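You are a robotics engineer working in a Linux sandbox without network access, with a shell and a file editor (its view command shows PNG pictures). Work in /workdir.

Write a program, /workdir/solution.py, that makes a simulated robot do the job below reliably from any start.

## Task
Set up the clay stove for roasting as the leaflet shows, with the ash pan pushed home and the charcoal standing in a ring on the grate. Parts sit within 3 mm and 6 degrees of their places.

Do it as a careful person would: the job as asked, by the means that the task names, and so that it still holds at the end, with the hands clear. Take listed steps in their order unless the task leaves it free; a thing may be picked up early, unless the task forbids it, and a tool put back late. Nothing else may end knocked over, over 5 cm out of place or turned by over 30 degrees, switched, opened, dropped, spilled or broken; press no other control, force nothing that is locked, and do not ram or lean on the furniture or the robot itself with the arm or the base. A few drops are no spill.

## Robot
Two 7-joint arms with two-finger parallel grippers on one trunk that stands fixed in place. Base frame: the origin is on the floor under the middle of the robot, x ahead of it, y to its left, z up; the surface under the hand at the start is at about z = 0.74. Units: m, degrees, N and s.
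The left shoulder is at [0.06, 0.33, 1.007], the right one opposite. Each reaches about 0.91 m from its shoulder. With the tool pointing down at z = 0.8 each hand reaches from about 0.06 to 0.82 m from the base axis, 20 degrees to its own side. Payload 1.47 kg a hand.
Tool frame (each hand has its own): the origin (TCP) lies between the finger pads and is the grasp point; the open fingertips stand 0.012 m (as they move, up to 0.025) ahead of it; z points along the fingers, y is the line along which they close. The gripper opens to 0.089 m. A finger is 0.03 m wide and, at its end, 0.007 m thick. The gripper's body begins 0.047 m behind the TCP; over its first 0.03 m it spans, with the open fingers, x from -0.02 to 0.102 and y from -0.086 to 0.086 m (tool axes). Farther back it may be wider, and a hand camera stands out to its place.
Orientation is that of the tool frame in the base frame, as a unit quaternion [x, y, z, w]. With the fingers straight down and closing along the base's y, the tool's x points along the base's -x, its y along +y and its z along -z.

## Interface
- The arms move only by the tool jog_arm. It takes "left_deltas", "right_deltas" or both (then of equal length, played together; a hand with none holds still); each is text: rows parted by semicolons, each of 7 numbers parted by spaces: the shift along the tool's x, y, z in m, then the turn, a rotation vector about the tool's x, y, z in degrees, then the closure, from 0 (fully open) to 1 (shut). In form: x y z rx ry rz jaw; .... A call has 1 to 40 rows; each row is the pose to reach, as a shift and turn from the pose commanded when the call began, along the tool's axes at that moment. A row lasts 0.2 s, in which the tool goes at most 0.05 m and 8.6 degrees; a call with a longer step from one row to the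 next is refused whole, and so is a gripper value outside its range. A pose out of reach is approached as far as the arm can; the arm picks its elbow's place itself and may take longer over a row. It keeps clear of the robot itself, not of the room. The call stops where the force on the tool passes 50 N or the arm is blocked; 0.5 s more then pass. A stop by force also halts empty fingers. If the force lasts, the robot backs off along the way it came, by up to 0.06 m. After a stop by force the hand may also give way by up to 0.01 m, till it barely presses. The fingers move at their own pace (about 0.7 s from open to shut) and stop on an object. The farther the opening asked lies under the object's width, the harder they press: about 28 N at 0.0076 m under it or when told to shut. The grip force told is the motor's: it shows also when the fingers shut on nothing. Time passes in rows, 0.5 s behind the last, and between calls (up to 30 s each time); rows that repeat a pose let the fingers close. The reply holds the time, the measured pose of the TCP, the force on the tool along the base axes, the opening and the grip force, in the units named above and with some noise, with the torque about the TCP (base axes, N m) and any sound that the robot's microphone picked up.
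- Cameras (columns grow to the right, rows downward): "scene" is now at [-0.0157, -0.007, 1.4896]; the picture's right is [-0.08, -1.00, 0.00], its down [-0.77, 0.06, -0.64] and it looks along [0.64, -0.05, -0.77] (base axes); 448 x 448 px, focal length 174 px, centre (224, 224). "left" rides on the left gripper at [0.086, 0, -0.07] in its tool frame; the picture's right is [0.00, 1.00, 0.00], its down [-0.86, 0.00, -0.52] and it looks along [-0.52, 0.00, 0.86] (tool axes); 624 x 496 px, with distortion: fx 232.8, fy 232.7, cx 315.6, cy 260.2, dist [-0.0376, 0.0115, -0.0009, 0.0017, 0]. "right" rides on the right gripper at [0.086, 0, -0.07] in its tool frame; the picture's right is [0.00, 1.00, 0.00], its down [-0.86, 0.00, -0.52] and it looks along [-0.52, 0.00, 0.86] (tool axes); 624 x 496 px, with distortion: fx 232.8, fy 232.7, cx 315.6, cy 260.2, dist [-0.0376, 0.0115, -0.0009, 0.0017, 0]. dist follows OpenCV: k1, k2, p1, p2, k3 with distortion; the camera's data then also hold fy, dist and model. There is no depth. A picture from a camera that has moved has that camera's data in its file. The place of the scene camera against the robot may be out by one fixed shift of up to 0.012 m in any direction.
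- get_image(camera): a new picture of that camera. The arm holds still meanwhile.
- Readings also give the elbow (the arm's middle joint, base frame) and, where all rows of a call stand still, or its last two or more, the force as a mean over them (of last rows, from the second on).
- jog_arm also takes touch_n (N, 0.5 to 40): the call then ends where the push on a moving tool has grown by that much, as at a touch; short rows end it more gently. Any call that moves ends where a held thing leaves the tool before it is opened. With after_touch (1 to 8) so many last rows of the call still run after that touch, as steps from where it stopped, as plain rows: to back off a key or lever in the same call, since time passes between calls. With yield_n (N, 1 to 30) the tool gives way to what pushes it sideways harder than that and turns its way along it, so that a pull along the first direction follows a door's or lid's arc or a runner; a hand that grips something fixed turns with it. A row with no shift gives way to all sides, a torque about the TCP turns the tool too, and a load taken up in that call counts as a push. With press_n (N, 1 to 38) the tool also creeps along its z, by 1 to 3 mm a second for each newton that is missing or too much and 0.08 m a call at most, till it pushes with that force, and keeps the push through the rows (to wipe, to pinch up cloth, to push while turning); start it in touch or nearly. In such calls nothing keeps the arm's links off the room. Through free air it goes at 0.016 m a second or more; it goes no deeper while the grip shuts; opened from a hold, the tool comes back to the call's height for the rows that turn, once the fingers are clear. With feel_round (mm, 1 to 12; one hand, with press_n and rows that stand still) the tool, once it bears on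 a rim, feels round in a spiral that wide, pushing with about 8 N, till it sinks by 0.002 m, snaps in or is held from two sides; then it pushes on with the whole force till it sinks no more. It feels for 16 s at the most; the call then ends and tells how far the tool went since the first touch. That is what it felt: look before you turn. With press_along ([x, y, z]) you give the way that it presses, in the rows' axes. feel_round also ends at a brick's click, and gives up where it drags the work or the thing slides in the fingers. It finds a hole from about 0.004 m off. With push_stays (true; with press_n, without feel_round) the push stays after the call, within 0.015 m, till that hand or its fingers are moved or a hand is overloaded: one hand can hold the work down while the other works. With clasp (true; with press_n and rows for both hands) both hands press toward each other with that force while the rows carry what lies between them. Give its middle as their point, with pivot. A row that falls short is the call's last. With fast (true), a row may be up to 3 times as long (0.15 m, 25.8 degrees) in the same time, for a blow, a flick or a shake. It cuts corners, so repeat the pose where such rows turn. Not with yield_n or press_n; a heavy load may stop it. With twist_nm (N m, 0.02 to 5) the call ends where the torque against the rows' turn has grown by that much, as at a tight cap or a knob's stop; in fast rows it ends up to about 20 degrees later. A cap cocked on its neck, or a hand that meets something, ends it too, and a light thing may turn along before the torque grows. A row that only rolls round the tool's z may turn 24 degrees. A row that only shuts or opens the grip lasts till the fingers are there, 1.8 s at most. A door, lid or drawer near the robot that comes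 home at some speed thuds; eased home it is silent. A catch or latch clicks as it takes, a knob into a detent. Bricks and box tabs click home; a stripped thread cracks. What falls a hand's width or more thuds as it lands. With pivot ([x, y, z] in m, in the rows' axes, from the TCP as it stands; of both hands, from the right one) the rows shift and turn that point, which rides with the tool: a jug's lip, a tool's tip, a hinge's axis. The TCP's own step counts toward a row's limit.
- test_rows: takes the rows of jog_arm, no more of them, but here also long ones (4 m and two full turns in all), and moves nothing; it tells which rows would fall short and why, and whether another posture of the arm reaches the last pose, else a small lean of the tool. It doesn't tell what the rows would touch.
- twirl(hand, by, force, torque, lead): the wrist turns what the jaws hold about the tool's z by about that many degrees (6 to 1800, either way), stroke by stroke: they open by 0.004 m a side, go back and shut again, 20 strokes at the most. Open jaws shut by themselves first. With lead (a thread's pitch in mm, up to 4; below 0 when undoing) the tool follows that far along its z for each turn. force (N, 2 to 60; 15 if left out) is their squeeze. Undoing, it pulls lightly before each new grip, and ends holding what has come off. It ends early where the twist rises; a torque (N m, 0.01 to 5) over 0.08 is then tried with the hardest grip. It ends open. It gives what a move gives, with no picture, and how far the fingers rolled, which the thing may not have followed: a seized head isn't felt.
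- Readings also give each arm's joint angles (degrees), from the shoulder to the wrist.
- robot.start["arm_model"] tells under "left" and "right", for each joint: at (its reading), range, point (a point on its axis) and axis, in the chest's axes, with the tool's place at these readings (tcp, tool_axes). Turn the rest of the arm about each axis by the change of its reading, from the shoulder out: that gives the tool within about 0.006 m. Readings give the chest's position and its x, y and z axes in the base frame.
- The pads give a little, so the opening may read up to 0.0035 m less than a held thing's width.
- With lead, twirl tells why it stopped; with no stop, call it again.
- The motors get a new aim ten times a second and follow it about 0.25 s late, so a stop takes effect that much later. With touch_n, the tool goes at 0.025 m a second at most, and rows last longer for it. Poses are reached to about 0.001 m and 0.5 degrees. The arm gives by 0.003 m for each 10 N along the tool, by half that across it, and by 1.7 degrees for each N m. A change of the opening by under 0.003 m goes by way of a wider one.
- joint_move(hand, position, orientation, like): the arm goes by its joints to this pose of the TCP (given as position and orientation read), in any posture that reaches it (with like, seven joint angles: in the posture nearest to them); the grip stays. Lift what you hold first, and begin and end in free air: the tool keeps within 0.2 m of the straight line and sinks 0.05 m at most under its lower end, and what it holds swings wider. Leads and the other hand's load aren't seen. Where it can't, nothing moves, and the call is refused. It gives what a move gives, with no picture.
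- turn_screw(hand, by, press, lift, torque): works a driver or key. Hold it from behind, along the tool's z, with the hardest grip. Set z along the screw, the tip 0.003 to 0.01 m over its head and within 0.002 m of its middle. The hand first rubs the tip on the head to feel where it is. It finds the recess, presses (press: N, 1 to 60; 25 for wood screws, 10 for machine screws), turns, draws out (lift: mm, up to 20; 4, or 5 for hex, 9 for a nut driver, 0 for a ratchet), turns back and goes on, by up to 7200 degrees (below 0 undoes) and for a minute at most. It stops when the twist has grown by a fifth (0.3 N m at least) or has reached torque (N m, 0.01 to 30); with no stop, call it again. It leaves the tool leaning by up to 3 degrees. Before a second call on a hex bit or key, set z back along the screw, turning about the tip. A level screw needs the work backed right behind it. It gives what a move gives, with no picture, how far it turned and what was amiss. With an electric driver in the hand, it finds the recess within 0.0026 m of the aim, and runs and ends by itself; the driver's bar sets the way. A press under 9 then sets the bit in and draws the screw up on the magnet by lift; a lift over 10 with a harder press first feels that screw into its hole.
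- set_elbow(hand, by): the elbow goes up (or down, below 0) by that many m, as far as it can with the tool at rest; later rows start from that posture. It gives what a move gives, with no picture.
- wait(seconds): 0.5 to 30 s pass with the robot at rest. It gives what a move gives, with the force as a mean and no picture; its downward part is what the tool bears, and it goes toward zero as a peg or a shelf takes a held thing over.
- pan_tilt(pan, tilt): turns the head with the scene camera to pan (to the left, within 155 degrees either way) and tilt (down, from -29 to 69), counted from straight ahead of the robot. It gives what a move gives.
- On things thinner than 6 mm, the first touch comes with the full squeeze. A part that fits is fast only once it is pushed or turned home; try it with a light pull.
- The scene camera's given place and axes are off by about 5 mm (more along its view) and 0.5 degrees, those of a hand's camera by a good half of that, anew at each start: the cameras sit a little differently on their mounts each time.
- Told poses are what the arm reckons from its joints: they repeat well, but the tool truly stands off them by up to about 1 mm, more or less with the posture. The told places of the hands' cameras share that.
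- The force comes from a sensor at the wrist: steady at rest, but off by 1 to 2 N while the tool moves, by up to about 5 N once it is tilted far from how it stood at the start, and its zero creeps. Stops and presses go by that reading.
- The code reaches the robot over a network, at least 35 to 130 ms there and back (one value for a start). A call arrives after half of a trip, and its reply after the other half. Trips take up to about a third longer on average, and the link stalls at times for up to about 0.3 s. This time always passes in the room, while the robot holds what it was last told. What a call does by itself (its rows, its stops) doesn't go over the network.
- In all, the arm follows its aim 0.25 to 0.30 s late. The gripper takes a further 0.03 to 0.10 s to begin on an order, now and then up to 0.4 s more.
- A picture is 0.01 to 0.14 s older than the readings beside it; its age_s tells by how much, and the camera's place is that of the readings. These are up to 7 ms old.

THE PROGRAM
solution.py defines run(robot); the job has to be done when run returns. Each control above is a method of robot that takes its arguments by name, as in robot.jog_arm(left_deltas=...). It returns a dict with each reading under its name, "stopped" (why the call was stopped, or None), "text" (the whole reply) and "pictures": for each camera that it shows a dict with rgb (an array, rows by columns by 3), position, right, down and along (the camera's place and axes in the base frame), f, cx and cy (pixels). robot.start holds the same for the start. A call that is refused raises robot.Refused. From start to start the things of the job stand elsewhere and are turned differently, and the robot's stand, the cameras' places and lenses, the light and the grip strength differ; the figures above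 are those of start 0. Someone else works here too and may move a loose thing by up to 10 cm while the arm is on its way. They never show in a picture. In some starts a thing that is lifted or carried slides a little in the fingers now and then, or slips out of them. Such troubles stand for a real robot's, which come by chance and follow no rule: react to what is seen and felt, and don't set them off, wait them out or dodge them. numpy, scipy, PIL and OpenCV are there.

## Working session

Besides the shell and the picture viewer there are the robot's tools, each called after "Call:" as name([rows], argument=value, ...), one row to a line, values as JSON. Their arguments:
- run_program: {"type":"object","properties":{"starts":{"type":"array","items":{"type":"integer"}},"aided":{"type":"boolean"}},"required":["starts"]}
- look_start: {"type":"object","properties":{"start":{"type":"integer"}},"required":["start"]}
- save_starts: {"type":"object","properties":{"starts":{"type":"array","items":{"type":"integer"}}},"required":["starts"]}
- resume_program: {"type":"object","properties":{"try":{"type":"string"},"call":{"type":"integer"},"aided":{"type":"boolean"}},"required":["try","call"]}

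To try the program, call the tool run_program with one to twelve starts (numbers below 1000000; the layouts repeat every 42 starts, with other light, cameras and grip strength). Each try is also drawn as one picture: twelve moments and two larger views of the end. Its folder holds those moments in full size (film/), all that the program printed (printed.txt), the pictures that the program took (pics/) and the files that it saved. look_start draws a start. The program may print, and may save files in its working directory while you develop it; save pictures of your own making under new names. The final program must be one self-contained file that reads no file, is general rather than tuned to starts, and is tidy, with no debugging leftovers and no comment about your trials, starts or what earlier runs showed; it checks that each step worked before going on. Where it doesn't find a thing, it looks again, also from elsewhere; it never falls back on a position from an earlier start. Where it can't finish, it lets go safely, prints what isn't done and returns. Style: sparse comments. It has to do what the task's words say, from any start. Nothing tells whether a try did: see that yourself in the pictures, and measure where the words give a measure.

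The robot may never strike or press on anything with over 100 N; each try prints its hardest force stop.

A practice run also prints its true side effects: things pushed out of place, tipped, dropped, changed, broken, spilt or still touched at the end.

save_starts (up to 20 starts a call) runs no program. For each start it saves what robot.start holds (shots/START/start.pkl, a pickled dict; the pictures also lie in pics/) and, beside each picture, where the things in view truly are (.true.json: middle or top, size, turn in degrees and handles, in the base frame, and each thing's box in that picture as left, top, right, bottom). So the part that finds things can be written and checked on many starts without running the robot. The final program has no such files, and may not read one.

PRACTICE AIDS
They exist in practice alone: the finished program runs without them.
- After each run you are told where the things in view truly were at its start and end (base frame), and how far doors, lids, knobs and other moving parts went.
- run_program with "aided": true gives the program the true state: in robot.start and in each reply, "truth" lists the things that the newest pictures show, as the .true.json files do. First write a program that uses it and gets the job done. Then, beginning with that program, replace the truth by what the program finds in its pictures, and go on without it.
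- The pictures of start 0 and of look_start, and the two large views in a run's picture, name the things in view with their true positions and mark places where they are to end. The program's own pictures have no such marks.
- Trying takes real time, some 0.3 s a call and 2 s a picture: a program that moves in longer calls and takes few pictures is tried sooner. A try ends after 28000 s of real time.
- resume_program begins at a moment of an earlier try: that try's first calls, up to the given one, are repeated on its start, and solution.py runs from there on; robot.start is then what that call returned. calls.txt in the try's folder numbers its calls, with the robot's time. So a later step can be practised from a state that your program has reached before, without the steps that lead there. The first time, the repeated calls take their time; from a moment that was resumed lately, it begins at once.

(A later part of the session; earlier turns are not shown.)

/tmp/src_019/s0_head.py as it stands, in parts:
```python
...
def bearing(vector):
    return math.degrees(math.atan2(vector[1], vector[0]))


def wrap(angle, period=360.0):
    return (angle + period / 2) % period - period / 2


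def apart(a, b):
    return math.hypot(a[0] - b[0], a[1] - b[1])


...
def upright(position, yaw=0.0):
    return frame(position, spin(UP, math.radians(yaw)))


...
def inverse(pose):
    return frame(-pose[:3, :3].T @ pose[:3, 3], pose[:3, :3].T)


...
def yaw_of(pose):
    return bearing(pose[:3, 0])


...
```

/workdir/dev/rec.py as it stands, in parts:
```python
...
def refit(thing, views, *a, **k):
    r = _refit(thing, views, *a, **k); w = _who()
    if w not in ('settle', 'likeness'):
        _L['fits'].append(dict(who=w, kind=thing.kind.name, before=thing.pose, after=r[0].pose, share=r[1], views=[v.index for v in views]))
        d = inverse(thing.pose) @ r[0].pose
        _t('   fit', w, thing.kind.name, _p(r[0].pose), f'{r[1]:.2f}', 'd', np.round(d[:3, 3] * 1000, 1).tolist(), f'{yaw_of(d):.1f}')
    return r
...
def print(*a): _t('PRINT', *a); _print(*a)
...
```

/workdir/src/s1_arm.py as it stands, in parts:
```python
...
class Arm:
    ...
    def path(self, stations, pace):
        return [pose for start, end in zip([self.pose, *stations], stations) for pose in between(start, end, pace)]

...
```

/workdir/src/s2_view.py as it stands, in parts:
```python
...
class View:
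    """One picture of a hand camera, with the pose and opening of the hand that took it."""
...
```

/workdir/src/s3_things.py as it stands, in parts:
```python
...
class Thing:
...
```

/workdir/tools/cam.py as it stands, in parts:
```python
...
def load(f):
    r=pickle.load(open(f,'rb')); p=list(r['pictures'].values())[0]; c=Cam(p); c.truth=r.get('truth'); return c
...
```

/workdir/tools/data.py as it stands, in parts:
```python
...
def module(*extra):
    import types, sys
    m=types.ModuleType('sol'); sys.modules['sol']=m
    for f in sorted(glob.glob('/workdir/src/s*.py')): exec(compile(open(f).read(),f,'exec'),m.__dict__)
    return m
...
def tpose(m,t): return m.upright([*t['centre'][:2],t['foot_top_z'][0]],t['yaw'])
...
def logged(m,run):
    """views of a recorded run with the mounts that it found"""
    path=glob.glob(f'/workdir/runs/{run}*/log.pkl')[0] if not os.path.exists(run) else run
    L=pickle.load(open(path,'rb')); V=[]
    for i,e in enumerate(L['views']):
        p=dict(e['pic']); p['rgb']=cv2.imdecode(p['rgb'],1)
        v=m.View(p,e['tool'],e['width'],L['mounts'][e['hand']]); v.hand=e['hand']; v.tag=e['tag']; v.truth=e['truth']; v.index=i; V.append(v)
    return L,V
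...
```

```bash
cd /workdir; ls; ls runs 2>/dev/null | tail -20; cat tools/tr.sh tools/data.py tools/final.py tools/show.py; bash tools/tr.sh 025_start27 | grep -v "^ *[0-9.]* *#" | tail -90
```

```text
dev
pics
runs
shots
solution.py
src
start0
tools
v
022_start13
022_start17
022_start24
022_start30
022_start31
022_start33
022_start35
022_start36
022_start38
022_start39
022_start52
022_start59
023_start33
024_start33
025_start2
025_start24
025_start27
025_start32
025_start41
025_start8
#!/bin/bash
# tr.sh run [from to] : overview, or the details between two times
f=$(ls -d /workdir/runs/$1)/trace.txt
if [ -z "$2" ]; then grep -E 'MOVE|PRINT|REFUSED|SURVEY False|Traceback|Error' $f | sed -E 's/,0\.7[0-9]{3},/,/g; s/0\.([0-9]{3})[0-9]/.\1/g; s/ w 0\.[0-9]+//; s/seat None/relay/' | cut -c1-${W:-130}
else awk -v a=$2 -v b=$3 '$1>=a && $1<=b' $f | grep -v 'inspect briq' | sed -E 's/ j7 [-0-9.]+//; s/0\.([0-9]{4})/.\1/g; s/, /,/g; s/  +/ /g' | cut -c1-${W:-190}; fi
import pickle, glob, numpy as np, cv2, os
from scipy.spatial.transform import Rotation
def module(*extra):
    import types, sys
    m=types.ModuleType('sol'); sys.modules['sol']=m
    for f in sorted(glob.glob('/workdir/src/s*.py')): exec(compile(open(f).read(),f,'exec'),m.__dict__)
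    return m
def views(m,path,mounts=None):
    D=pickle.load(open(path,'rb')); out=[]
    for e in D['log']:
        p=dict(e['pic']); p['rgb']=cv2.imdecode(p['rgb'],1); h=e['hand']; r=e['read']
        tool=m.frame(r[h+'_position'],Rotation.from_quat(r[h+'_orientation']).as_matrix())
        v=m.View(p,tool,r[h+'_width'],np.eye(4) if mounts is None else mounts[h]); v.hand=h; v.tag=e['tag']; v.truth=e['truth']; v.reading=r
        out.append(v)
    return out
def alltruth(V):
    T={}
    for v in V:
        for t in v.truth or []:
            if 'foot_top_z' not in t: continue
            if not any(k[0]==t['name'] and np.linalg.norm(np.array(k[1])-t['centre'])<0.004 for k in T): T[(t['name'],tuple(t['centre']))]=t
    return list(T.values())
def draw(m,v,items,scale=2,crop=None,gamma=0.7):
    im=cv2.resize((255*(v.rgb/255.)**gamma).astype(np.uint8),None,fx=scale,fy=scale,interpolation=cv2.INTER_CUBIC)
    for edges,pose,col in items:
        pts,px,n,c=m.spread(v,edges,pose,2.0)
        for p in px:
            q=(p+.5)*scale-.5
            if abs(q).max()<5000: cv2.circle(im,(int(q[0]*8),int(q[1]*8)),6,col,-1,cv2.LINE_AA,3)
    if crop is not None:
        x,y,r=crop; x=int(x*scale); y=int(y*scale); r=int(r*scale)
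        im=cv2.getRectSubPix(im,(2*r,2*r),(x,y))
    return im[::-1,::-1]
def save(f,ims,cols=3):
    ims=[np.ascontiguousarray(i) for i in ims]
    while len(ims)%cols: ims.append(np.zeros_like(ims[0]))
    cv2.imwrite('/workdir/v/'+f,np.vstack([np.hstack(ims[i:i+cols]) for i in range(0,len(ims),cols)])[:,:,::-1])

def calibrated(m,path):
    V=views(m,path)
    N=np.mean([m.inverse(v.tool)@v.told for v in V],0); N=m.frame(N[:3,3],Rotation.from_matrix(N[:3,:3]).as_matrix())
    for v in V: v.tool=v.told@m.inverse(N)
    for h in('left','right'):
        mount,sh=m.calibrate([v for v in V if v.hand==h and v.width>.08 and v.tag in('start','V1','V3','V4','park')][:5])
        for v in V:
            if v.hand==h: v.remount(mount)
    return V
def oldviews(m,pattern,hand=None):
    """single-picture pickles of the early experiments; width is guessed"""
    out=[]
    for f in sorted(glob.glob(pattern)):
        r=pickle.load(open(f,'rb')); h,p=list(r['pictures'].items())[0]
        if h=='scene': continue
        v=m.View(p,np.eye(4),0.0887,np.eye(4)); N=m.frame((0.0862,0,-0.069),np.array([[0,1,0],[-.8557,0,-.5175],[-.5175,0,.8557]]).T)
        v.tool=v.told@m.inverse(N); v.hand=h; v.tag=os.path.basename(f)[5:-4]; v.truth=r.get('truth'); out.append(v)
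    return out
def tpose(m,t): return m.upright([*t['centre'][:2],t['foot_top_z'][0]],t['yaw'])
def ortho(m,v,T,z,w,h,res):
    gx,gy=np.meshgrid((np.arange(w)-w/2+.5)*res,-(np.arange(h)-h/2+.5)*res)
    return v.read(v.rgb,v.project(m.carried(T,np.dstack([gx,gy,np.full_like(gx,z)]))))
def quick(m,k,tags=('start','V1','V2','V3','S0','V4','park')):
    f=f'/workdir/runs/010_start{k}/log.pkl'
    V=views(m,f,pickle.load(open('/workdir/dev/mounts.pkl','rb'))[f]); T=alltruth(V)
    return [v for v in V if v.tag in tags],T
STARTS=(44,46,47,50,55,57,60,66,68,75,80,83)

def logged(m,run):
    """views of a recorded run with the mounts that it found"""
    path=glob.glob(f'/workdir/runs/{run}*/log.pkl')[0] if not os.path.exists(run) else run
    L=pickle.load(open(path,'rb')); V=[]
    for i,e in enumerate(L['views']):
        p=dict(e['pic']); p['rgb']=cv2.imdecode(p['rgb'],1)
        v=m.View(p,e['tool'],e['width'],L['mounts'][e['hand']]); v.hand=e['hand']; v.tag=e['tag']; v.truth=e['truth']; v.index=i; V.append(v)
    return L,V
def kindof(m,name): return {k.name:k for k in (m.STOVE,m.PAN,m.GRATE,m.BRIQUETTE,m.REST,m.GRILL,m.TRAY,m.LEAFLET)}[name]
import sys,glob,pickle,numpy as np
sys.path.insert(0,'/workdir/tools')
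from data import *
m=module()
K={'ash pan':m.PAN,'clay grate':m.GRATE,'charcoal briquette':m.BRIQUETTE,'pot rest':m.REST,'round grill':m.GRILL}
for r in sorted(sum((glob.glob(f'/workdir/runs/{p}*/log.pkl') for p in sys.argv[1:]),[])):
    L=pickle.load(open(r,'rb')); E={}
    for v in L['views'][::-1]:
        T=v['truth'] or []; S=[t for t in T if t['name']=='clay stove']
        if not S: continue
        S=tpose(m,S[0])
        for t in T:
            if t['name'] not in K or 'foot_top_z' not in t: continue
            P=m.inverse(S)@tpose(m,t); k=K[t['name']]
            s=min((s for s in m.SEATS if s.kind is k),key=lambda s:m.apart(s.pose[:3,3],P[:3,3])); d=P[:3,3]-s.pose[:3,3]
            if np.linalg.norm(d)<.015: E.setdefault(m.SEATS.index(s),(d*1000,0 if k is m.REST else m.wrap(m.yaw_of(P)-m.yaw_of(s.pose),k.period),t.get('tilt')))
    def f(idx): return max((np.linalg.norm(E[i][0]) for i in idx if i in E),default=-1)
    print(r.split('/')[-2],len(E),'pan',np.round(E[0][0],1) if 0 in E else None,'grate %.1f briq %.1f rest %.1f grill %.1f'%(f([1]),f(range(2,8)),f(range(8,11)),f([11])),'yaw',max((abs(round(e[1])) for e in E.values()),default=0),'tilt',max((e[2] or 0 for e in E.values()),default=0))
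"""show.py out run scale cols idx[:x,y,r] ... : views with the fits drawn (green), crop in upright (rotated) coordinates"""
import sys; sys.path.insert(0,'/workdir/tools')
from data import *
m=module(); out,run,scale,cols=sys.argv[1],sys.argv[2],float(sys.argv[3]),int(sys.argv[4])
L,V=logged(m,run); ims=[]
for a in sys.argv[5:]:
    bare=a.endswith('b'); a=a.rstrip('b')
    i,*c=a.split(':'); v=V[int(i)]; items=[]
    for f in L['fits']:
        if f['views']==[v.index] and not bare:
            k=kindof(m,f['kind'])
            pose=v.tool@m.twist(f['values'])@f['before'] if f['who']=='in_hand' else f['after']
            e=k.edges
            if f['who']=='inspect': e=m.SEEN_SEATED.get(k,e)
            items.append((e(m.carried(m.inverse(pose),v.eye)),pose,(0,255,0) if f['who']!='in_hand' else (0,255,255)))
    crop=None
    if c: x,y,r=map(float,c[0].split(',')); crop=(623-x,495-y,r)
    ims.append(draw(m,v,items,scale,crop))
save(out,ims,cols)
  25.6 SURVEY False stov(0.615,0.036,-92) tray(0.615,-0.354,93) tray(0.627,0.305,90) leaf(0.874,-0.296,-90) ash (0.695,0.221,-90) 
 215.0 MOVE pot rest  right (.434,-.047,-0.1) -> (.380,-.110,0.0) relay pitch 0 cost 0.3 3.4s
 266.8 MOVE stove  right (.614,.037,-92.3) -> (.560,.000,-2.3) relay pitch 0 cost 0.0 5.2s
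 294.4 MOVE ash pan  left (.694,.221,-89.8) -> (.330,.064,120.0) relay pitch 0 cost 3.5 1.7s
 334.6 MOVE ash pan  right (.330,.064,120.0) -> (.569,-.042,-15.7) seat 0 pitch 28 cost 0.9 1.0s
 389.3 MOVE grate  left (.713,.348,29.8) -> (.582,.006,.815,44.2) seat 1 pitch 0 cost 0.2 0.1s
 433.1 MOVE grate  left (.583,.003,.815,-22.7) -> (.582,.004,.815,-16.0) seat 1 pitch 0 cost 0.5 0.2s
 451.4 MOVE briquette  left (.508,.244,14.8) -> (.573,.043,.828,163.9) seat 4 pitch 0 cost 0.7 0.2s
 484.6 MOVE briquette  left (.573,.041,.828,110.5) -> (.573,.042,.828,104.0) seat 4 pitch 0 cost 0.7 0.1s
 503.3 MOVE briquette  left (.402,.205,1.4) -> (.552,-.024,.828,103.9) seat 6 pitch 0 cost 0.7 0.2s
 534.3 MOVE briquette  left (.552,-.022,.828,-138.2) -> (.552,-.025,.828,-136.0) seat 6 pitch 0 cost 0.7 0.0s
 551.8 MOVE briquette  left (.366,.355,-2.5) -> (.622,-.008,.828,104.0) seat 2 pitch 15 cost 1.4 0.1s
 585.2 MOVE briquette  right (.621,-.011,.828,-15.8) -> (.621,-.007,.828,-16.0) seat 2 pitch 0 cost 0.8 0.1s
 606.0 MOVE briquette  left (.653,.537,-5.7) -> (.612,.033,.828,44.2) seat 3 pitch 0 cost 1.6 0.1s
 641.6 MOVE briquette  left (.440,.536,34.1) -> (.542,.015,.828,163.9) seat 5 pitch 0 cost 1.6 0.1s
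 673.8 MOVE briquette  left (.808,-.010,39.9) -> (.705,.264,0.0) relay pitch 30 cost 5.7 0.2s
 705.9 MOVE briquette  left (.705,.264,0.0) -> (.592,-.036,.828,104.0) seat 7 pitch 0 cost 1.7 0.1s
 736.8 MOVE briquette  right (.595,-.038,.828,-75.9) -> (.592,-.036,.828,-76.0) seat 7 pitch 0 cost 1.6 0.1s
 748.3 PRINT Looking again, as the fingers met something over the briquette.
 779.1 SURVEY False stov(0.583,0.003,-16) tray(0.615,-0.354,93) tray(0.627,0.305,90) leaf(0.874,-0.296,-89) briq(0.595,-0.039,-76)
 816.0 MOVE briquette  right (.595,-.039,.828,-76.0) -> (.592,-.036,.828,-76.1) seat 7 pitch 0 cost 1.6 0.0s
 834.9 PRINT Looking again, as the fingers met something over the briquette.
 889.6 MOVE briquette  right (.595,-.039,.828,-76.1) -> (.592,-.036,.828,-76.1) seat 7 pitch 0 cost 1.6 0.1s
 907.0 PRINT Looking again, as the fingers met something over the briquette.
 962.5 MOVE briquette  right (.595,-.039,.828,-75.8) -> (.592,-.036,.828,-76.0) seat 7 pitch 0 cost 1.6 0.0s
 979.3 PRINT Looking again, as the fingers met something over the briquette.
1053.5 MOVE briquette  right (.595,-.039,.828,-75.7) -> (.592,-.036,.828,-76.1) seat 7 pitch 0 cost 1.6 0.0s
1072.2 PRINT Looking again, as the fingers met something over the briquette.
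1144.2 MOVE briquette  right (.595,-.039,.828,-75.5) -> (.592,-.036,.828,-76.0) seat 7 pitch 0 cost 1.6 0.1s
1163.2 PRINT Looking again, as the fingers met something over the briquette.
1166.7 PRINT Not in place: 1 briquette, 3 pot rest, 1 grill
```

```bash
cd /workdir; bash tools/tr.sh 025_start27 720 750; bash tools/tr.sh 025_start2 | tail -30; cat src/s0_head.py | sed -n 90,155p
```

```text
 720.4 #343 slide l [.6995,.2649,1.0253] w .0313 F [-0.5,-0.4,-1.0] M [0.05,-0.06,0.0] 
 723.7 #344 travel l [.5934,-.0369,1.0246] w .0313 F [-0.5,-0.3,-1.0] M [0.04,-0.06,-0.01] 
 726.2 #345 probe l [.5927,-.0366,.9792] w .0313 F [-0.6,-0.4,-1.0] M [0.07,-0.09,-0.01] 
 726.2 view 66 l set_down
 726.2 fit in_hand [0.1,0.0,-0.1] [-0.0,-0.0,-0.0] [0.58,0.57,0.57,0.21,0.21,0.21,0.2]
 726.2 fit see_stove stove (.5830,.0032,.7400,-16.0) 1.00 d [0.1,0.2,0.0] 0.0
 726.2 INJECT 7 [ .0022 -0.002 0. 0. 0. 0. ]
 731.0 #347 probe l [.5952,-.0392,.8888] w .0313 F [-0.3,-0.7,0.1] M [0.09,-0.09,0.0] TOUCH
 732.0 #348 grip l [.5948,-.0383,.8884] w 0.038 F [-0.9,1.9,-0.9] M [0.1,0.02,-0.02] 
 733.9 #349 slide l [.5905,-.0349,1.0249] w 0.038 F [-0.4,-0.5,-0.5] M [0.09,-0.05,-0.01] 
 735.0 #350 grip l [.5905,-0.035,1.0247] w .0887 F [-0.5,-0.5,-0.6] M [0.09,-0.07,-0.01] 
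 736.8 #351 travel l [.5343,.0032,1.0254] w .0887 F [-0.5,-0.3,-0.7] M [0.07,-0.09,0.02] 
 736.8 view 67 l inspect
 736.8 fit see_stove stove (.5825,.0033,.7400,-16.0) 1.00 d [-0.5,0.0,0.0] 0.0
 736.8 MOVE briquette right (.5950,-.0389,.8280,-75.9) -> (.5925,-.0365,.8280,-76.0) seat 7 pitch 0 w 0.031 cost 1.6 0.1s
 739.3 #353 travel l [.2795,.4944,1.0804] w .0887 F [-0.9,-0.1,-0.4] M [0.03,-0.12,-0.01] 
 740.5 #354 grip r [.2806,-.4936,1.0799] w .0377 F [-0.3,0.2,-0.2] M [-0.03,-0.05,0.0] 
 742.6 #355 travel r [.5938,-.0383,1.0244] w .0377 F [-0.3,-0.2,-0.2] M [0.02,-0.03,0.0] 
 743.6 #356 slide r [.5942,-.0392,.9819] w .0377 F [0.0,0.1,-0.2] M [0.0,-0.02,0.0] 
 745.9 #357 probe r [.5942,-.0389,.9397] w .0377 F [0.1,-0.1,-0.2] M [0.03,0.02,0.0] 
 745.9 view 68 r take
 745.9 fit take briquette (.5956,-.0374,.8280,-74.0) 1.00 d [-1.3,1.0,0.0] 1.8
 745.9 fit take briquette (.5956,-.0374,.8280,-70.2) 0.85 d [-0.9,1.3,0.0] -14.3
 745.9 fit take briquette (.5956,-.0375,.8280,-83.0) 0.73 d [-1.5,0.5,0.0] 12.8
 748.3 #359 probe r [0.595,-.0377,.9076] w 0.038 F [-0.2,0.0,1.1] M [-0.06,0.0,-0.01] TOUCH
 748.3 PRINT Looking again,as the fingers met something over the briquette.
 749.6 #360 slide r [.5951,-.0376,1.0242] w .0377 F [-0.2,-0.1,-1.0] M [0.02,-0.05,-0.02] 
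 480.3 MOVE briquette  left (.556,-.041,.828,0.1) -> (.556,-.038,.828,-0.4) seat 2 pitch 0 cost 0.7 0.1s
 499.1 MOVE briquette  left (.533,.235,-10.1) -> (.496,-.001,.828,-0.5) seat 4 pitch 0 cost 0.7 0.1s
 529.4 MOVE briquette  left (.496,-.002,.828,114.0) -> (.496,-.001,.828,119.7) seat 4 pitch 0 cost 0.7 0.1s
 546.4 MOVE briquette  left (.413,.225,-11.6) -> (.496,-.071,.828,-0.4) seat 6 pitch 0 cost 0.9 0.1s
 577.1 MOVE briquette  right (.498,-.069,.828,-118.3) -> (.495,-.071,.828,-120.3) seat 6 pitch 0 cost 0.7 0.1s
 599.2 MOVE briquette  left (.472,.290,1.8) -> (.535,-.002,.828,59.7) seat 3 pitch 0 cost 1.6 0.1s
 635.2 MOVE briquette  left (.498,.472,35.9) -> (.535,-.073,.828,-60.4) seat 7 pitch 0 cost 1.6 0.1s
 665.2 MOVE briquette  right (.539,-.075,.828,-59.6) -> (.537,-.073,.828,-60.4) seat 7 pitch 0 cost 1.6 0.0s
 677.9 PRINT Looking again, as the fingers met something over the briquette.
 709.6 MOVE briquette  right (.537,-.076,.828,-59.5) -> (.535,-.074,.828,-60.2) seat 7 pitch 0 cost 1.6 0.1s
 727.4 PRINT Looking again, as the fingers met something over the briquette.
 782.6 MOVE briquette  right (.538,-.076,.828,-59.8) -> (.536,-.074,.828,-60.2) seat 7 pitch 0 cost 1.6 0.0s
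 798.7 PRINT Looking again, as the fingers met something over the briquette.
 851.6 MOVE briquette  right (.538,-.076,.828,-59.3) -> (.536,-.074,.828,-60.2) seat 7 pitch 0 cost 1.6 0.0s
 870.1 PRINT Looking again, as the fingers met something over the briquette.
 943.1 MOVE briquette  right (.538,-.076,.828,-59.4) -> (.535,-.074,.828,-60.2) seat 7 pitch 0 cost 1.6 0.0s
 961.9 PRINT Looking again, as the fingers met something over the briquette.
1037.7 MOVE briquette  right (.537,-.074,.828,-59.4) -> (.535,-.072,.828,-60.0) seat 7 pitch 0 cost 1.6 0.0s
1066.2 MOVE briquette  left (.531,.168,18.9) -> (.580,.228,0.0) relay pitch 0 cost 1.9 0.1s
1100.5 MOVE briquette  left (.580,.228,0.0) -> (.473,-.038,.828,-0.2) seat 5 pitch 0 cost 1.7 0.1s
1130.0 MOVE pot rest  right (.659,-.227,-4.1) -> (.517,.050,.890,139.7) seat 8 pitch 15 cost 1.9 0.3s
1164.4 MOVE pot rest LYING right (.356,-.197,176.8) -> (.355,-.308,90.0) relay pitch 45 cost 5.1 1.2s
1201.7 MOVE pot rest LYING right (.355,-.308,90.0) -> (.380,-.271,90.0) relay pitch 45 cost 3.2 0.6s
1236.7 MOVE pot rest  right (.380,-.271,90.0) -> (.590,-.082,.890,-100.3) seat 10 pitch 0 cost 0.3 0.2s
1271.5 MOVE pot rest LYING right (.431,-.344,-90.2) -> (.430,-.358,90.0) relay pitch 45 cost 4.6 1.0s
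1307.1 MOVE pot rest LYING right (.430,-.358,90.0) -> (.430,-.346,60.0) relay pitch 45 cost 2.9 0.1s
1345.1 MOVE pot rest  right (.430,-.346,60.0) -> (.439,-.082,.890,-60.1) seat 9 pitch 0 cost 0.1 0.1s
1376.8 MOVE grill  right (.714,-.370,91.6) -> (.516,-.040,.914,179.9) seat 11 pitch 0 cost 0.0 0.0s
1407.4 MOVE grill  left (.515,-.034,.914,-1.7) -> (.515,-.037,.914,-0.1) seat 11 pitch 0 cost 0.0 0.0s
1428.7 PRINT The stove is set up.

def nudged(pose, values):
    """The pose after a twist along the base's axes, about its own origin."""
    return frame(pose[:3, 3] + values[:3], twist(values)[:3, :3] @ pose[:3, :3])


def carried(pose, points):
    return points @ pose[:3, :3].T + pose[:3, 3]


def blend(start, end, share):
    turn = Rotation.from_matrix(start[:3, :3].T @ end[:3, :3]).as_rotvec()
    return shifted(start @ twist(np.r_[0, 0, 0, share * turn]), share * (end[:3, 3] - start[:3, 3]))


def between(start, end, pace):
    """Poses from start to end, at most pace and 7 degrees apart."""
    turn = Rotation.from_matrix(start[:3, :3].T @ end[:3, :3]).magnitude()
    count = max(1, math.ceil(np.linalg.norm(end[:3, 3] - start[:3, 3]) / pace), math.ceil(math.degrees(turn) / 7))
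    return [blend(start, end, step / count) for step in range(1, count + 1)]


def yaw_of(pose):
    return bearing(pose[:3, 0])


def tilt_of(pose):
    return math.degrees(math.acos(np.clip(pose[2, 2], -1, 1)))


def polygon(radius, sides, turn=0.0, centre=(0, 0)):
    angles = np.radians(turn) + 2 * np.pi * np.arange(sides) / sides
    return np.c_[np.cos(angles), np.sin(angles)] * radius + centre


def rectangle(x0, x1, y0, y1):
    return np.array([[x0, y0], [x1, y0], [x1, y1], [x0, y1]], float)


def at_height(outline, z):
    return np.c_[outline, np.full(len(outline), z)]


def fingertip(width):
    return math.sqrt(0.055 ** 2 - (width / 2 - 0.009) ** 2) - 0.0299


@lru_cache(maxsize=None)
def hand_parts(width):
    """The gripper as pairs of rectangles in the tool frame, each pair bounding one convex part."""
    half, tip = width / 2, fingertip(width)
    finger = [((tip, 0.015, half, half + 0.007), (tip - 0.010, 0.015, half, half + 0.007)),
              ((tip - 0.009, 0.008, half, half + 0.014), (tip - 0.040, 0.008, half, half + 0.014)),
              ((tip - 0.010, 0.015, half, half + 0.008), (tip - 0.040, 0.015, half, half + 0.008)),
              ((tip - 0.038, 0.008, half + 0.004, half + 0.019), (tip - 0.062, 0.008, half + 0.004, half + 0.052)),
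              ((tip - 0.040, 0.018, half + 0.004, half + 0.017), (-0.065, 0.018, 0.014, 0.03)),
              ((tip - 0.062, 0.008, 0.03, half + 0.053), (-0.095, 0.008, 0.03, 0.056))]
    parts = [[at_height(rectangle(-x, x, side * y0, side * y1), z) for z, x, y0, y1 in pair]
             for pair in finger for side in (1, -1)]
    body = [((-0.047, -0.02, 0.02, 0.05), (-0.062, -0.037, 0.037, 0.055)),
            ((-0.062, -0.037, 0.037, 0.055), (-0.135, -0.037, 0.037, 0.055)),
            ((-0.080, -0.058, -0.03, 0.018), (-0.135, -0.058, -0.03, 0.018)),
            ((-0.135, -0.042, 0.042, 0.042), (-0.200, -0.042, 0.042, 0.042)),
            ((-0.063, 0.075, 0.095, 0.015), (-0.085, 0.055, 0.113, 0.015)),
            ((-0.085, 0.055, 0.113, 0.015), (-0.140, 0.037, 0.085, 0.015))]
    return parts + [[at_height(rectangle(x0, x1, -y, y), z) for z, x0, x1, y in pair] for pair in body]
```

```bash
cd /workdir; cat > /tmp/a.py <<'E'
import sys; sys.path.insert(0,'/workdir/tools')
from data import *
m=module()
for run,idxs in (('025_start27',None),('025_start2/',None)):
    L,V=logged(m,run.rstrip('/') if run!='025_start2/' else '/workdir/runs/025_start2/log.pkl')
    for f in L['fits']:
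        if f['who'] in('take','inspect') and f['kind']=='briquette' and f['after'][2,3]>.8:
            v=V[f['views'][0]]
            T=[t for t in v.truth if 'briq' in t['name'] and 'foot_top_z' in t]
            if not T: continue
            t=min(T,key=lambda t:m.apart(t['centre'],f['after'][:3,3]))
            if f['who']=='take':
                P=tpose(m,t); d=(f['after'][:3,3]-P[:3,3])*1000
                loc=m.inverse(v.tool)@P
                print(run,v.index,v.hand,f['who'],'err',d.round(1),'yaw',round(m.wrap(m.yaw_of(f['after'])-t['yaw'],60),1),'share %.2f'%f['share'],'true',np.round(t['centre'],4),'closing',round(m.bearing(v.tool[:3,1])))
E
python /tmp/a.py
```

```text
025_start27 46 left take err [ 0.3 -1.6  1. ] yaw 0.1 share 1.00 true [0.574 0.043 0.854] closing -129
025_start27 46 left take err [ 0.4 -1.6  1. ] yaw 1.3 share 1.00 true [0.574 0.043 0.854] closing -129
025_start27 46 left take err [ 0.3 -1.6  1. ] yaw -1.4 share 1.00 true [0.574 0.043 0.854] closing -129
025_start27 51 left take err [ 0.  -0.1  1. ] yaw 0.1 share 1.00 true [ 0.553 -0.022  0.854] closing -18
025_start27 51 left take err [ 0.  -0.1  1. ] yaw 1.3 share 1.00 true [ 0.553 -0.022  0.854] closing -18
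025_start27 51 left take err [ 0.  -0.1  1. ] yaw -1.1 share 1.00 true [ 0.553 -0.022  0.854] closing -18
025_start27 56 right take err [0.4 1.1 1. ] yaw 0.9 share 0.97 true [ 0.622 -0.011  0.854] closing -76
025_start27 56 right take err [0.2 1.2 1. ] yaw 5.3 share 0.89 true [ 0.622 -0.011  0.854] closing -76
025_start27 56 right take err [0.2 1.3 1. ] yaw -6.6 share 0.81 true [ 0.622 -0.011  0.854] closing -76
025_start27 68 right take err [0.6 0.6 1. ] yaw 2.0 share 1.00 true [ 0.595 -0.038  0.854] closing -76
025_start27 68 right take err [0.6 0.6 1. ] yaw 5.8 share 0.85 true [ 0.595 -0.038  0.854] closing -76
025_start27 68 right take err [0.6 0.5 1. ] yaw -7.0 share 0.73 true [ 0.595 -0.038  0.854] closing -76
025_start27 87 right take err [0.2 0.9 1. ] yaw 0.1 share 0.96 true [ 0.595 -0.038  0.854] closing -76
025_start27 87 right take err [0.1 0.8 1. ] yaw 5.0 share 0.88 true [ 0.595 -0.038  0.854] closing -76
025_start27 87 right take err [0.2 0.9 1. ] yaw -11.0 share 0.67 true [ 0.595 -0.038  0.854] closing -76
025_start27 105 right take err [0.5 0.4 1. ] yaw 2.2 share 0.94 true [ 0.595 -0.038  0.854] closing -76
025_start27 105 right take err [0.4 0.4 1. ] yaw 6.4 share 0.76 true [ 0.595 -0.038  0.854] closing -76
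025_start27 105 right take err [0.4 0.5 1. ] yaw -9.2 share 0.72 true [ 0.595 -0.038  0.854] closing -76
025_start27 123 right take err [0.4 0.5 1. ] yaw 0.9 share 0.99 true [ 0.595 -0.038  0.854] closing -76
025_start27 123 right take err [0.2 0.6 1. ] yaw 6.9 share 0.75 true [ 0.595 -0.038  0.854] closing -76
025_start27 123 right take err [0.2 0.5 1. ] yaw -5.9 share 0.75 true [ 0.595 -0.038  0.854] closing -76
025_start27 149 right take err [0.4 0.5 1. ] yaw 1.3 share 0.96 true [ 0.595 -0.038  0.854] closing -76
025_start27 149 right take err [0.3 0.6 1. ] yaw 5.7 share 0.85 true [ 0.595 -0.038  0.854] closing -76
025_start27 149 right take err [0.4 0.7 1. ] yaw -5.4 share 0.82 true [ 0.595 -0.038  0.854] closing -76
025_start27 175 right take err [0.3 0.6 1. ] yaw 1.4 share 0.96 true [ 0.595 -0.038  0.854] closing -76
025_start27 175 right take err [0.3 0.7 1. ] yaw 6.1 share 0.81 true [ 0.595 -0.038  0.854] closing -76
025_start27 175 right take err [0.3 0.9 1. ] yaw -7.4 share 0.74 true [ 0.595 -0.038  0.854] closing -76
```

```bash
cd /workdir; for r in runs/*/trace.txt; do grep -H -B3 -A2 ' heft ' $r; done | sed -E 's/ j7 [-0-9.]+//; s/0\.([0-9]{4})/.\1/g; s/, /,/g; s/  +/ /g; s/runs\///; s/\/trace.txt//' | cut -c1-150 | head -60; grep -l "stuck fast" runs/*/trace.txt; bash tools/tr.sh 025_start32 | tail -12
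```

```text
runs/019_start79/trace.txt
runs/025_start32/trace.txt
 703.1 MOVE briquette  left (.705,.115,0.0) -> (.578,-.086,.828,-26.6) seat 7 pitch 0 cost 2.5 0.1s
 736.4 MOVE briquette  right (.578,-.084,.828,-148.5) -> (.578,-.086,.828,-146.8) seat 7 pitch 0 cost 1.6 0.1s
 759.9 MOVE briquette  left (.476,.240,48.5) -> (.380,.215,0.0) relay pitch 0 cost 2.8 0.2s
 797.2 MOVE briquette  right (.380,.215,0.0) -> (.648,-.082,.828,93.6) seat 3 pitch 0 cost 2.6 0.1s
 834.9 MOVE pot rest  left (.366,.090,-0.2) -> (.563,.009,.890,33.7) seat 9 pitch 0 cost 0.1 0.4s
 871.4 MOVE pot rest LYING right (.378,-.233,89.0) -> (.380,-.296,90.0) relay pitch 45 cost 4.7 1.4s
 914.1 MOVE pot rest LYING right (.380,-.296,90.0) -> (.380,-.284,90.0) relay pitch 45 cost 3.2 0.4s
 950.4 MOVE pot rest  right (.380,-.284,90.0) -> (.571,-.143,.890,-146.9) seat 10 pitch 0 cost 0.4 0.3s
 986.1 NO MOVE
 986.1 PRINT Looking again, as there is no way on with the pot rest.
1013.9 NO MOVE
1020.0 PRINT Not in place: 1 pot rest, 1 grill
```

```bash
cd /workdir; for r in 019_start79 025_start32; do grep -B14 -A4 'stuck fast' runs/$r/trace.txt | sed -E 's/ j7 [-0-9.]+//; s/0\.([0-9]{4})/.\1/g; s/, /,/g; s/  +/ /g' | cut -c1-170 | head -24; echo; done
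```

```text
 756.4 fit inspect briquette (.5438,-.0331,.8280,-134.1) 1.00 d [-0.5,0.3,0.0] -0.1
 756.4 fit inspect briquette (.5837,-.0430,.8280,-74.1) 1.00 d [0.1,0.7,0.0] -0.1
 756.4 fit inspect pot rest (.4875,-.0281,.8900,-14.0) 1.00 d [-0.0,-0.3,0.0] 0.0
 756.4 fit inspect pot rest (.6351,-.0641,.8900,-14.0) 1.00 d [0.4,0.5,0.0] 0.0
 756.4 MOVE pot rest right (.4970,-.4149,.7400,0.5) -> (.4300,-.3807,.7400,0.0) seat None pitch 0 w 0.024 cost 1.3 0.2s
 758.0 #350 grip r [.5378,.0297,1.0255] w .0401 F [0.6,-0.4,-0.3] M [0.04,0.06,-0.02] 
 760.9 #351 travel r [.4973,-.4145,1.0251] w .0401 F [0.4,-0.3,-0.4] M [0.05,0.05,0.0] 
 762.7 #352 slide r [.4971,-.4149,.9746] w .0401 F [0.4,-0.1,-0.3] M [0.01,0.05,0.0] 
 769.4 #353 probe r [.4969,-.4149,.8231] w .0401 F [0.4,-0.1,-0.4] M [0.01,0.04,0.01] 
 769.4 view 75 r take
 769.4 fit take pot rest (.4972,-.4109,.7400,0.5) 0.51 d [0.3,3.9,0.0] -0.0
 772.2 #355 probe r [.4972,-.4111,.7729] w .0401 F [0.1,-0.1,-0.4] M [0.01,0.01,0.0] 
 773.5 #356 grip r [.4969,-.4111,.7732] w .0245 F [-1.4,0.0,0.0] M [0.05,0.08,-0.02] 
 774.3 #357 slide r [.4968,-.4108,.7778] w .0241 F [0.7,0.0,-4.1] M [0.03,0.18,-0.08] 
 774.3 PRINT Looking again,as the pot rest is stuck fast.
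 775.5 #358 probe r [.4979,-.4115,.7733] w .0241 F [0.1,-0.3,-0.7] M [0.02,0.05,-0.06] TOUCH
 776.5 #359 grip r [0.497,-.4114,.7732] w .0405 F [0.5,-0.3,-0.3] M [0.04,0.06,0.0] 
 779.1 #360 slide r [.4968,-.4106,1.0246] w .0401 F [0.7,-0.2,-0.6] M [0.02,0.1,0.0] 
 780.6 #361 travel r [.2792,-.4943,1.0804] w .0405 F [0.4,-0.2,-0.1] M [0.03,0.04,0.0] 

 108.9 #42 probe r [0.38,-.2552,.8213] w .0232 F [1.0,0.3,-0.4] M [-0.02,0.09,0.12] 
 111.8 #43 probe r [.3793,-.2545,.7737] w .0232 F [1.1,0.0,-1.2] M [0.1,0.1,0.14] TOUCH
 112.9 #44 grip r [.3796,-0.255,0.774] w .0313 F [1.1,0.1,-1.1] M [0.1,0.1,0.12] 
 115.6 #45 slide r [.3804,-.2552,1.0261] w .0313 F [1.3,0.0,-0.4] M [0.03,0.11,0.15] 
 115.6 INJECT tip (.3680,-.3107,.7523,0.0)
 117.5 #46 grip r [.3798,-.2551,1.0254] w 0.04 F [1.2,0.8,-0.8] M [0.0,0.11,0.13] 
 118.8 #47 travel r [.4599,-.2457,1.0248] w 0.04 F [1.3,0.2,-0.8] M [0.05,0.13,0.16] 
 119.9 #48 slide r [.4599,-0.246,.9751] w 0.04 F [1.3,0.5,-1.1] M [0.05,0.12,0.16] 
 126.6 #49 probe r [.4598,-.2462,.8262] w 0.04 F [1.6,0.3,-0.8] M [0.05,0.15,0.19] 
 126.6 view 13 r take
 126.6 fit take pot rest (.4624,-.2270,.7450,90.4) 0.57 d [-0.8,-2.6,0.0] 0.0
 129.5 #51 probe r [.4626,-.2467,0.776] w 0.04 F [1.0,0.7,-0.9] M [0.01,0.09,0.13] 
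 135.2 #52 grip r [.4617,-.2468,.7765] w .0248 F [-1.4,0.0,0.8] M [0.17,0.21,-0.09] 
 136.8 #53 slide r [.4631,-.2461,.7825] w .0239 F [1.5,-0.6,-4.2] M [0.01,0.05,-0.07] 
 136.8 INJECT trouble the pot rest is stuck fast
 138.1 #54 probe r [.4623,-0.246,.7797] w .0239 F [0.9,-0.4,-0.7] M [0.02,0.12,-0.01] TOUCH
 139.3 #55 grip r [.4624,-0.246,.7796] w 0.04 F [1.2,0.6,-0.9] M [0.02,0.11,0.15] 
 142.8 #56 slide r [.4623,-.2462,1.0237] w 0.04 F [1.2,-0.1,-1.1] M [0.12,0.11,0.14] 
 146.9 #57 travel r [.2797,-.4936,1.08] w 0.04 F [0.4,0.8,-0.3] M [-0.12,0.05,-0.01] 
```

```bash
cd /workdir; cat > /tmp/a.py <<'E'
import sys; sys.path.insert(0,'/workdir/tools')
from data import *
m=module()
for path in sorted(glob.glob('/workdir/runs/02[25]*/log.pkl')):
    L=pickle.load(open(path,'rb'))
    for f in L['fits']:
        if f['who']=='inspect' and f['kind']=='grill':
            e=L['views'][f['views'][0]]; p=dict(e['pic']); p['rgb']=cv2.imdecode(p['rgb'],1)
            v=m.View(p,e['tool'],e['width'],L['mounts'][e['hand']])
            T=[t for t in e['truth'] if t['name']=='round grill']; S=[t for t in e['truth'] if t['name']=='clay stove']
            if not T: continue
            P=tpose(m,T[0]); out=[]
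            for turn in (0,6,-6,12,-12):
                th,sh=m.refit(m.Thing(m.GRILL,f['before']@m.upright((0,0,0),turn)),[v],(0.004,0.004,0,0,0,0.15),(6,3,2))
                out.append('%.1f/%.1fmm/%.2f'%(m.wrap(th.yaw-m.yaw_of(f['before']),180),1000*m.apart(th.place,P[:3,3]),sh))
            print(path.split('/')[-2],f['views'],'true %.1f (stove est err %.1f)'%(m.wrap(T[0]['yaw']-S[0]['yaw'],180),m.wrap(m.yaw_of(f['before'])-S[0]['yaw'],180)),*out)
E
python /tmp/a.py
```

```text
022_start13 [51] true -1.0 (stove est err -0.7) -0.2/0.9mm/0.92 2.7/0.9mm/0.63 -1.3/0.9mm/0.71 14.1/0.8mm/0.54 -13.4/0.8mm/0.52
022_start17 [57] true 0.0 (stove est err 0.1) 0.0/2.5mm/0.88 2.7/2.5mm/0.64 -2.6/2.5mm/0.66 13.8/2.5mm/0.54 -13.5/2.4mm/0.52
022_start24 [162] true -88.0 (stove est err -0.5) -0.7/457.5mm/0.20 5.8/457.0mm/0.21 -6.2/457.3mm/0.21 11.4/457.2mm/0.18 -11.7/457.2mm/0.19
022_start24 [180] true -89.0 (stove est err -0.6) -0.4/457.6mm/0.20 6.4/456.9mm/0.20 -6.2/457.6mm/0.21 11.8/456.6mm/0.20 -11.6/457.4mm/0.19
022_start24 [183] true -1.0 (stove est err -0.6) -0.1/0.2mm/0.87 2.8/0.1mm/0.58 -3.0/0.2mm/0.61 13.3/0.1mm/0.49 -13.5/0.1mm/0.48
022_start30 [64] true 0.0 (stove est err -0.4) -0.0/1.2mm/0.89 0.8/1.2mm/0.69 -2.9/1.2mm/0.64 13.6/1.2mm/0.51 -14.0/1.2mm/0.52
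022_start31 [60] true 0.0 (stove est err 0.5) -0.3/1.1mm/0.87 2.3/1.2mm/0.59 -2.8/1.2mm/0.62 14.0/1.2mm/0.50 -13.0/1.2mm/0.48
022_start33 [61] true 0.0 (stove est err 0.3) 0.0/0.4mm/0.89 2.8/0.7mm/0.56 -2.8/0.7mm/0.56 13.6/0.8mm/0.46 -13.6/0.8mm/0.47
022_start35 [70] true 0.0 (stove est err 0.4) -0.3/1.0mm/0.88 2.6/0.9mm/0.58 -3.2/1.0mm/0.59 13.7/0.9mm/0.50 -13.2/0.9mm/0.48
022_start36 [80] true 1.0 (stove est err 0.4) 0.1/0.3mm/0.93 2.8/0.4mm/0.62 -2.8/0.4mm/0.63 13.5/0.3mm/0.51 -13.6/0.4mm/0.52
022_start38 [69] true 0.0 (stove est err 0.3) 0.1/1.3mm/0.93 2.6/1.3mm/0.61 -3.0/1.4mm/0.61 13.3/1.5mm/0.51 -13.3/1.4mm/0.51
022_start39 [51] true 0.0 (stove est err -0.1) -0.1/1.7mm/0.87 2.6/1.7mm/0.62 -3.1/1.8mm/0.63 13.7/1.7mm/0.50 -13.6/1.8mm/0.50
022_start52 [52] true -1.0 (stove est err -0.5) -0.1/1.3mm/0.88 1.0/1.5mm/0.69 -2.7/1.4mm/0.62 13.5/1.3mm/0.52 -14.0/1.3mm/0.52
022_start59 [66] true 0.0 (stove est err 0.2) -0.2/0.6mm/0.87 2.6/0.6mm/0.54 -2.9/0.7mm/0.57 14.0/0.7mm/0.45 -12.9/0.7mm/0.44
025_start2 [178] true 0.0 (stove est err -0.1) -1.6/0.9mm/0.66 1.3/0.6mm/0.69 -1.8/1.0mm/0.62 12.1/3.0mm/0.37 -12.4/3.3mm/0.37
025_start2 [180] true 1.0 (stove est err -0.1) 1.3/1.2mm/0.88 1.3/1.2mm/0.87 -1.8/1.3mm/0.56 12.5/1.3mm/0.46 -13.3/1.3mm/0.47
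025_start24 [86] true 6.0 (stove est err -0.2) 3.6/0.3mm/0.59 6.4/0.4mm/0.88 -7.7/0.4mm/0.49 8.6/0.4mm/0.59 -11.9/0.3mm/0.50
025_start41 [98] true 0.0 (stove est err 0.1) -0.2/2.5mm/0.92 2.4/2.6mm/0.61 -3.4/2.6mm/0.62 13.5/2.7mm/0.52 -13.5/2.6mm/0.51
025_start41 [100] true 0.0 (stove est err 0.1) 0.0/0.4mm/0.90 0.7/0.2mm/0.68 -3.1/0.2mm/0.54 13.7/0.2mm/0.49 -13.4/0.2mm/0.46
025_start8 [74] true 0.0 (stove est err -0.2) -0.1/0.6mm/0.86 1.6/0.9mm/0.65 -1.8/0.9mm/0.64 12.5/2.5mm/0.36 -13.4/2.0mm/0.40
025_start8 [76] true 0.0 (stove est err -0.2) 0.1/1.6mm/0.84 1.0/1.6mm/0.66 -2.6/1.7mm/0.64 13.8/1.7mm/0.52 -14.0/1.6mm/0.52
```

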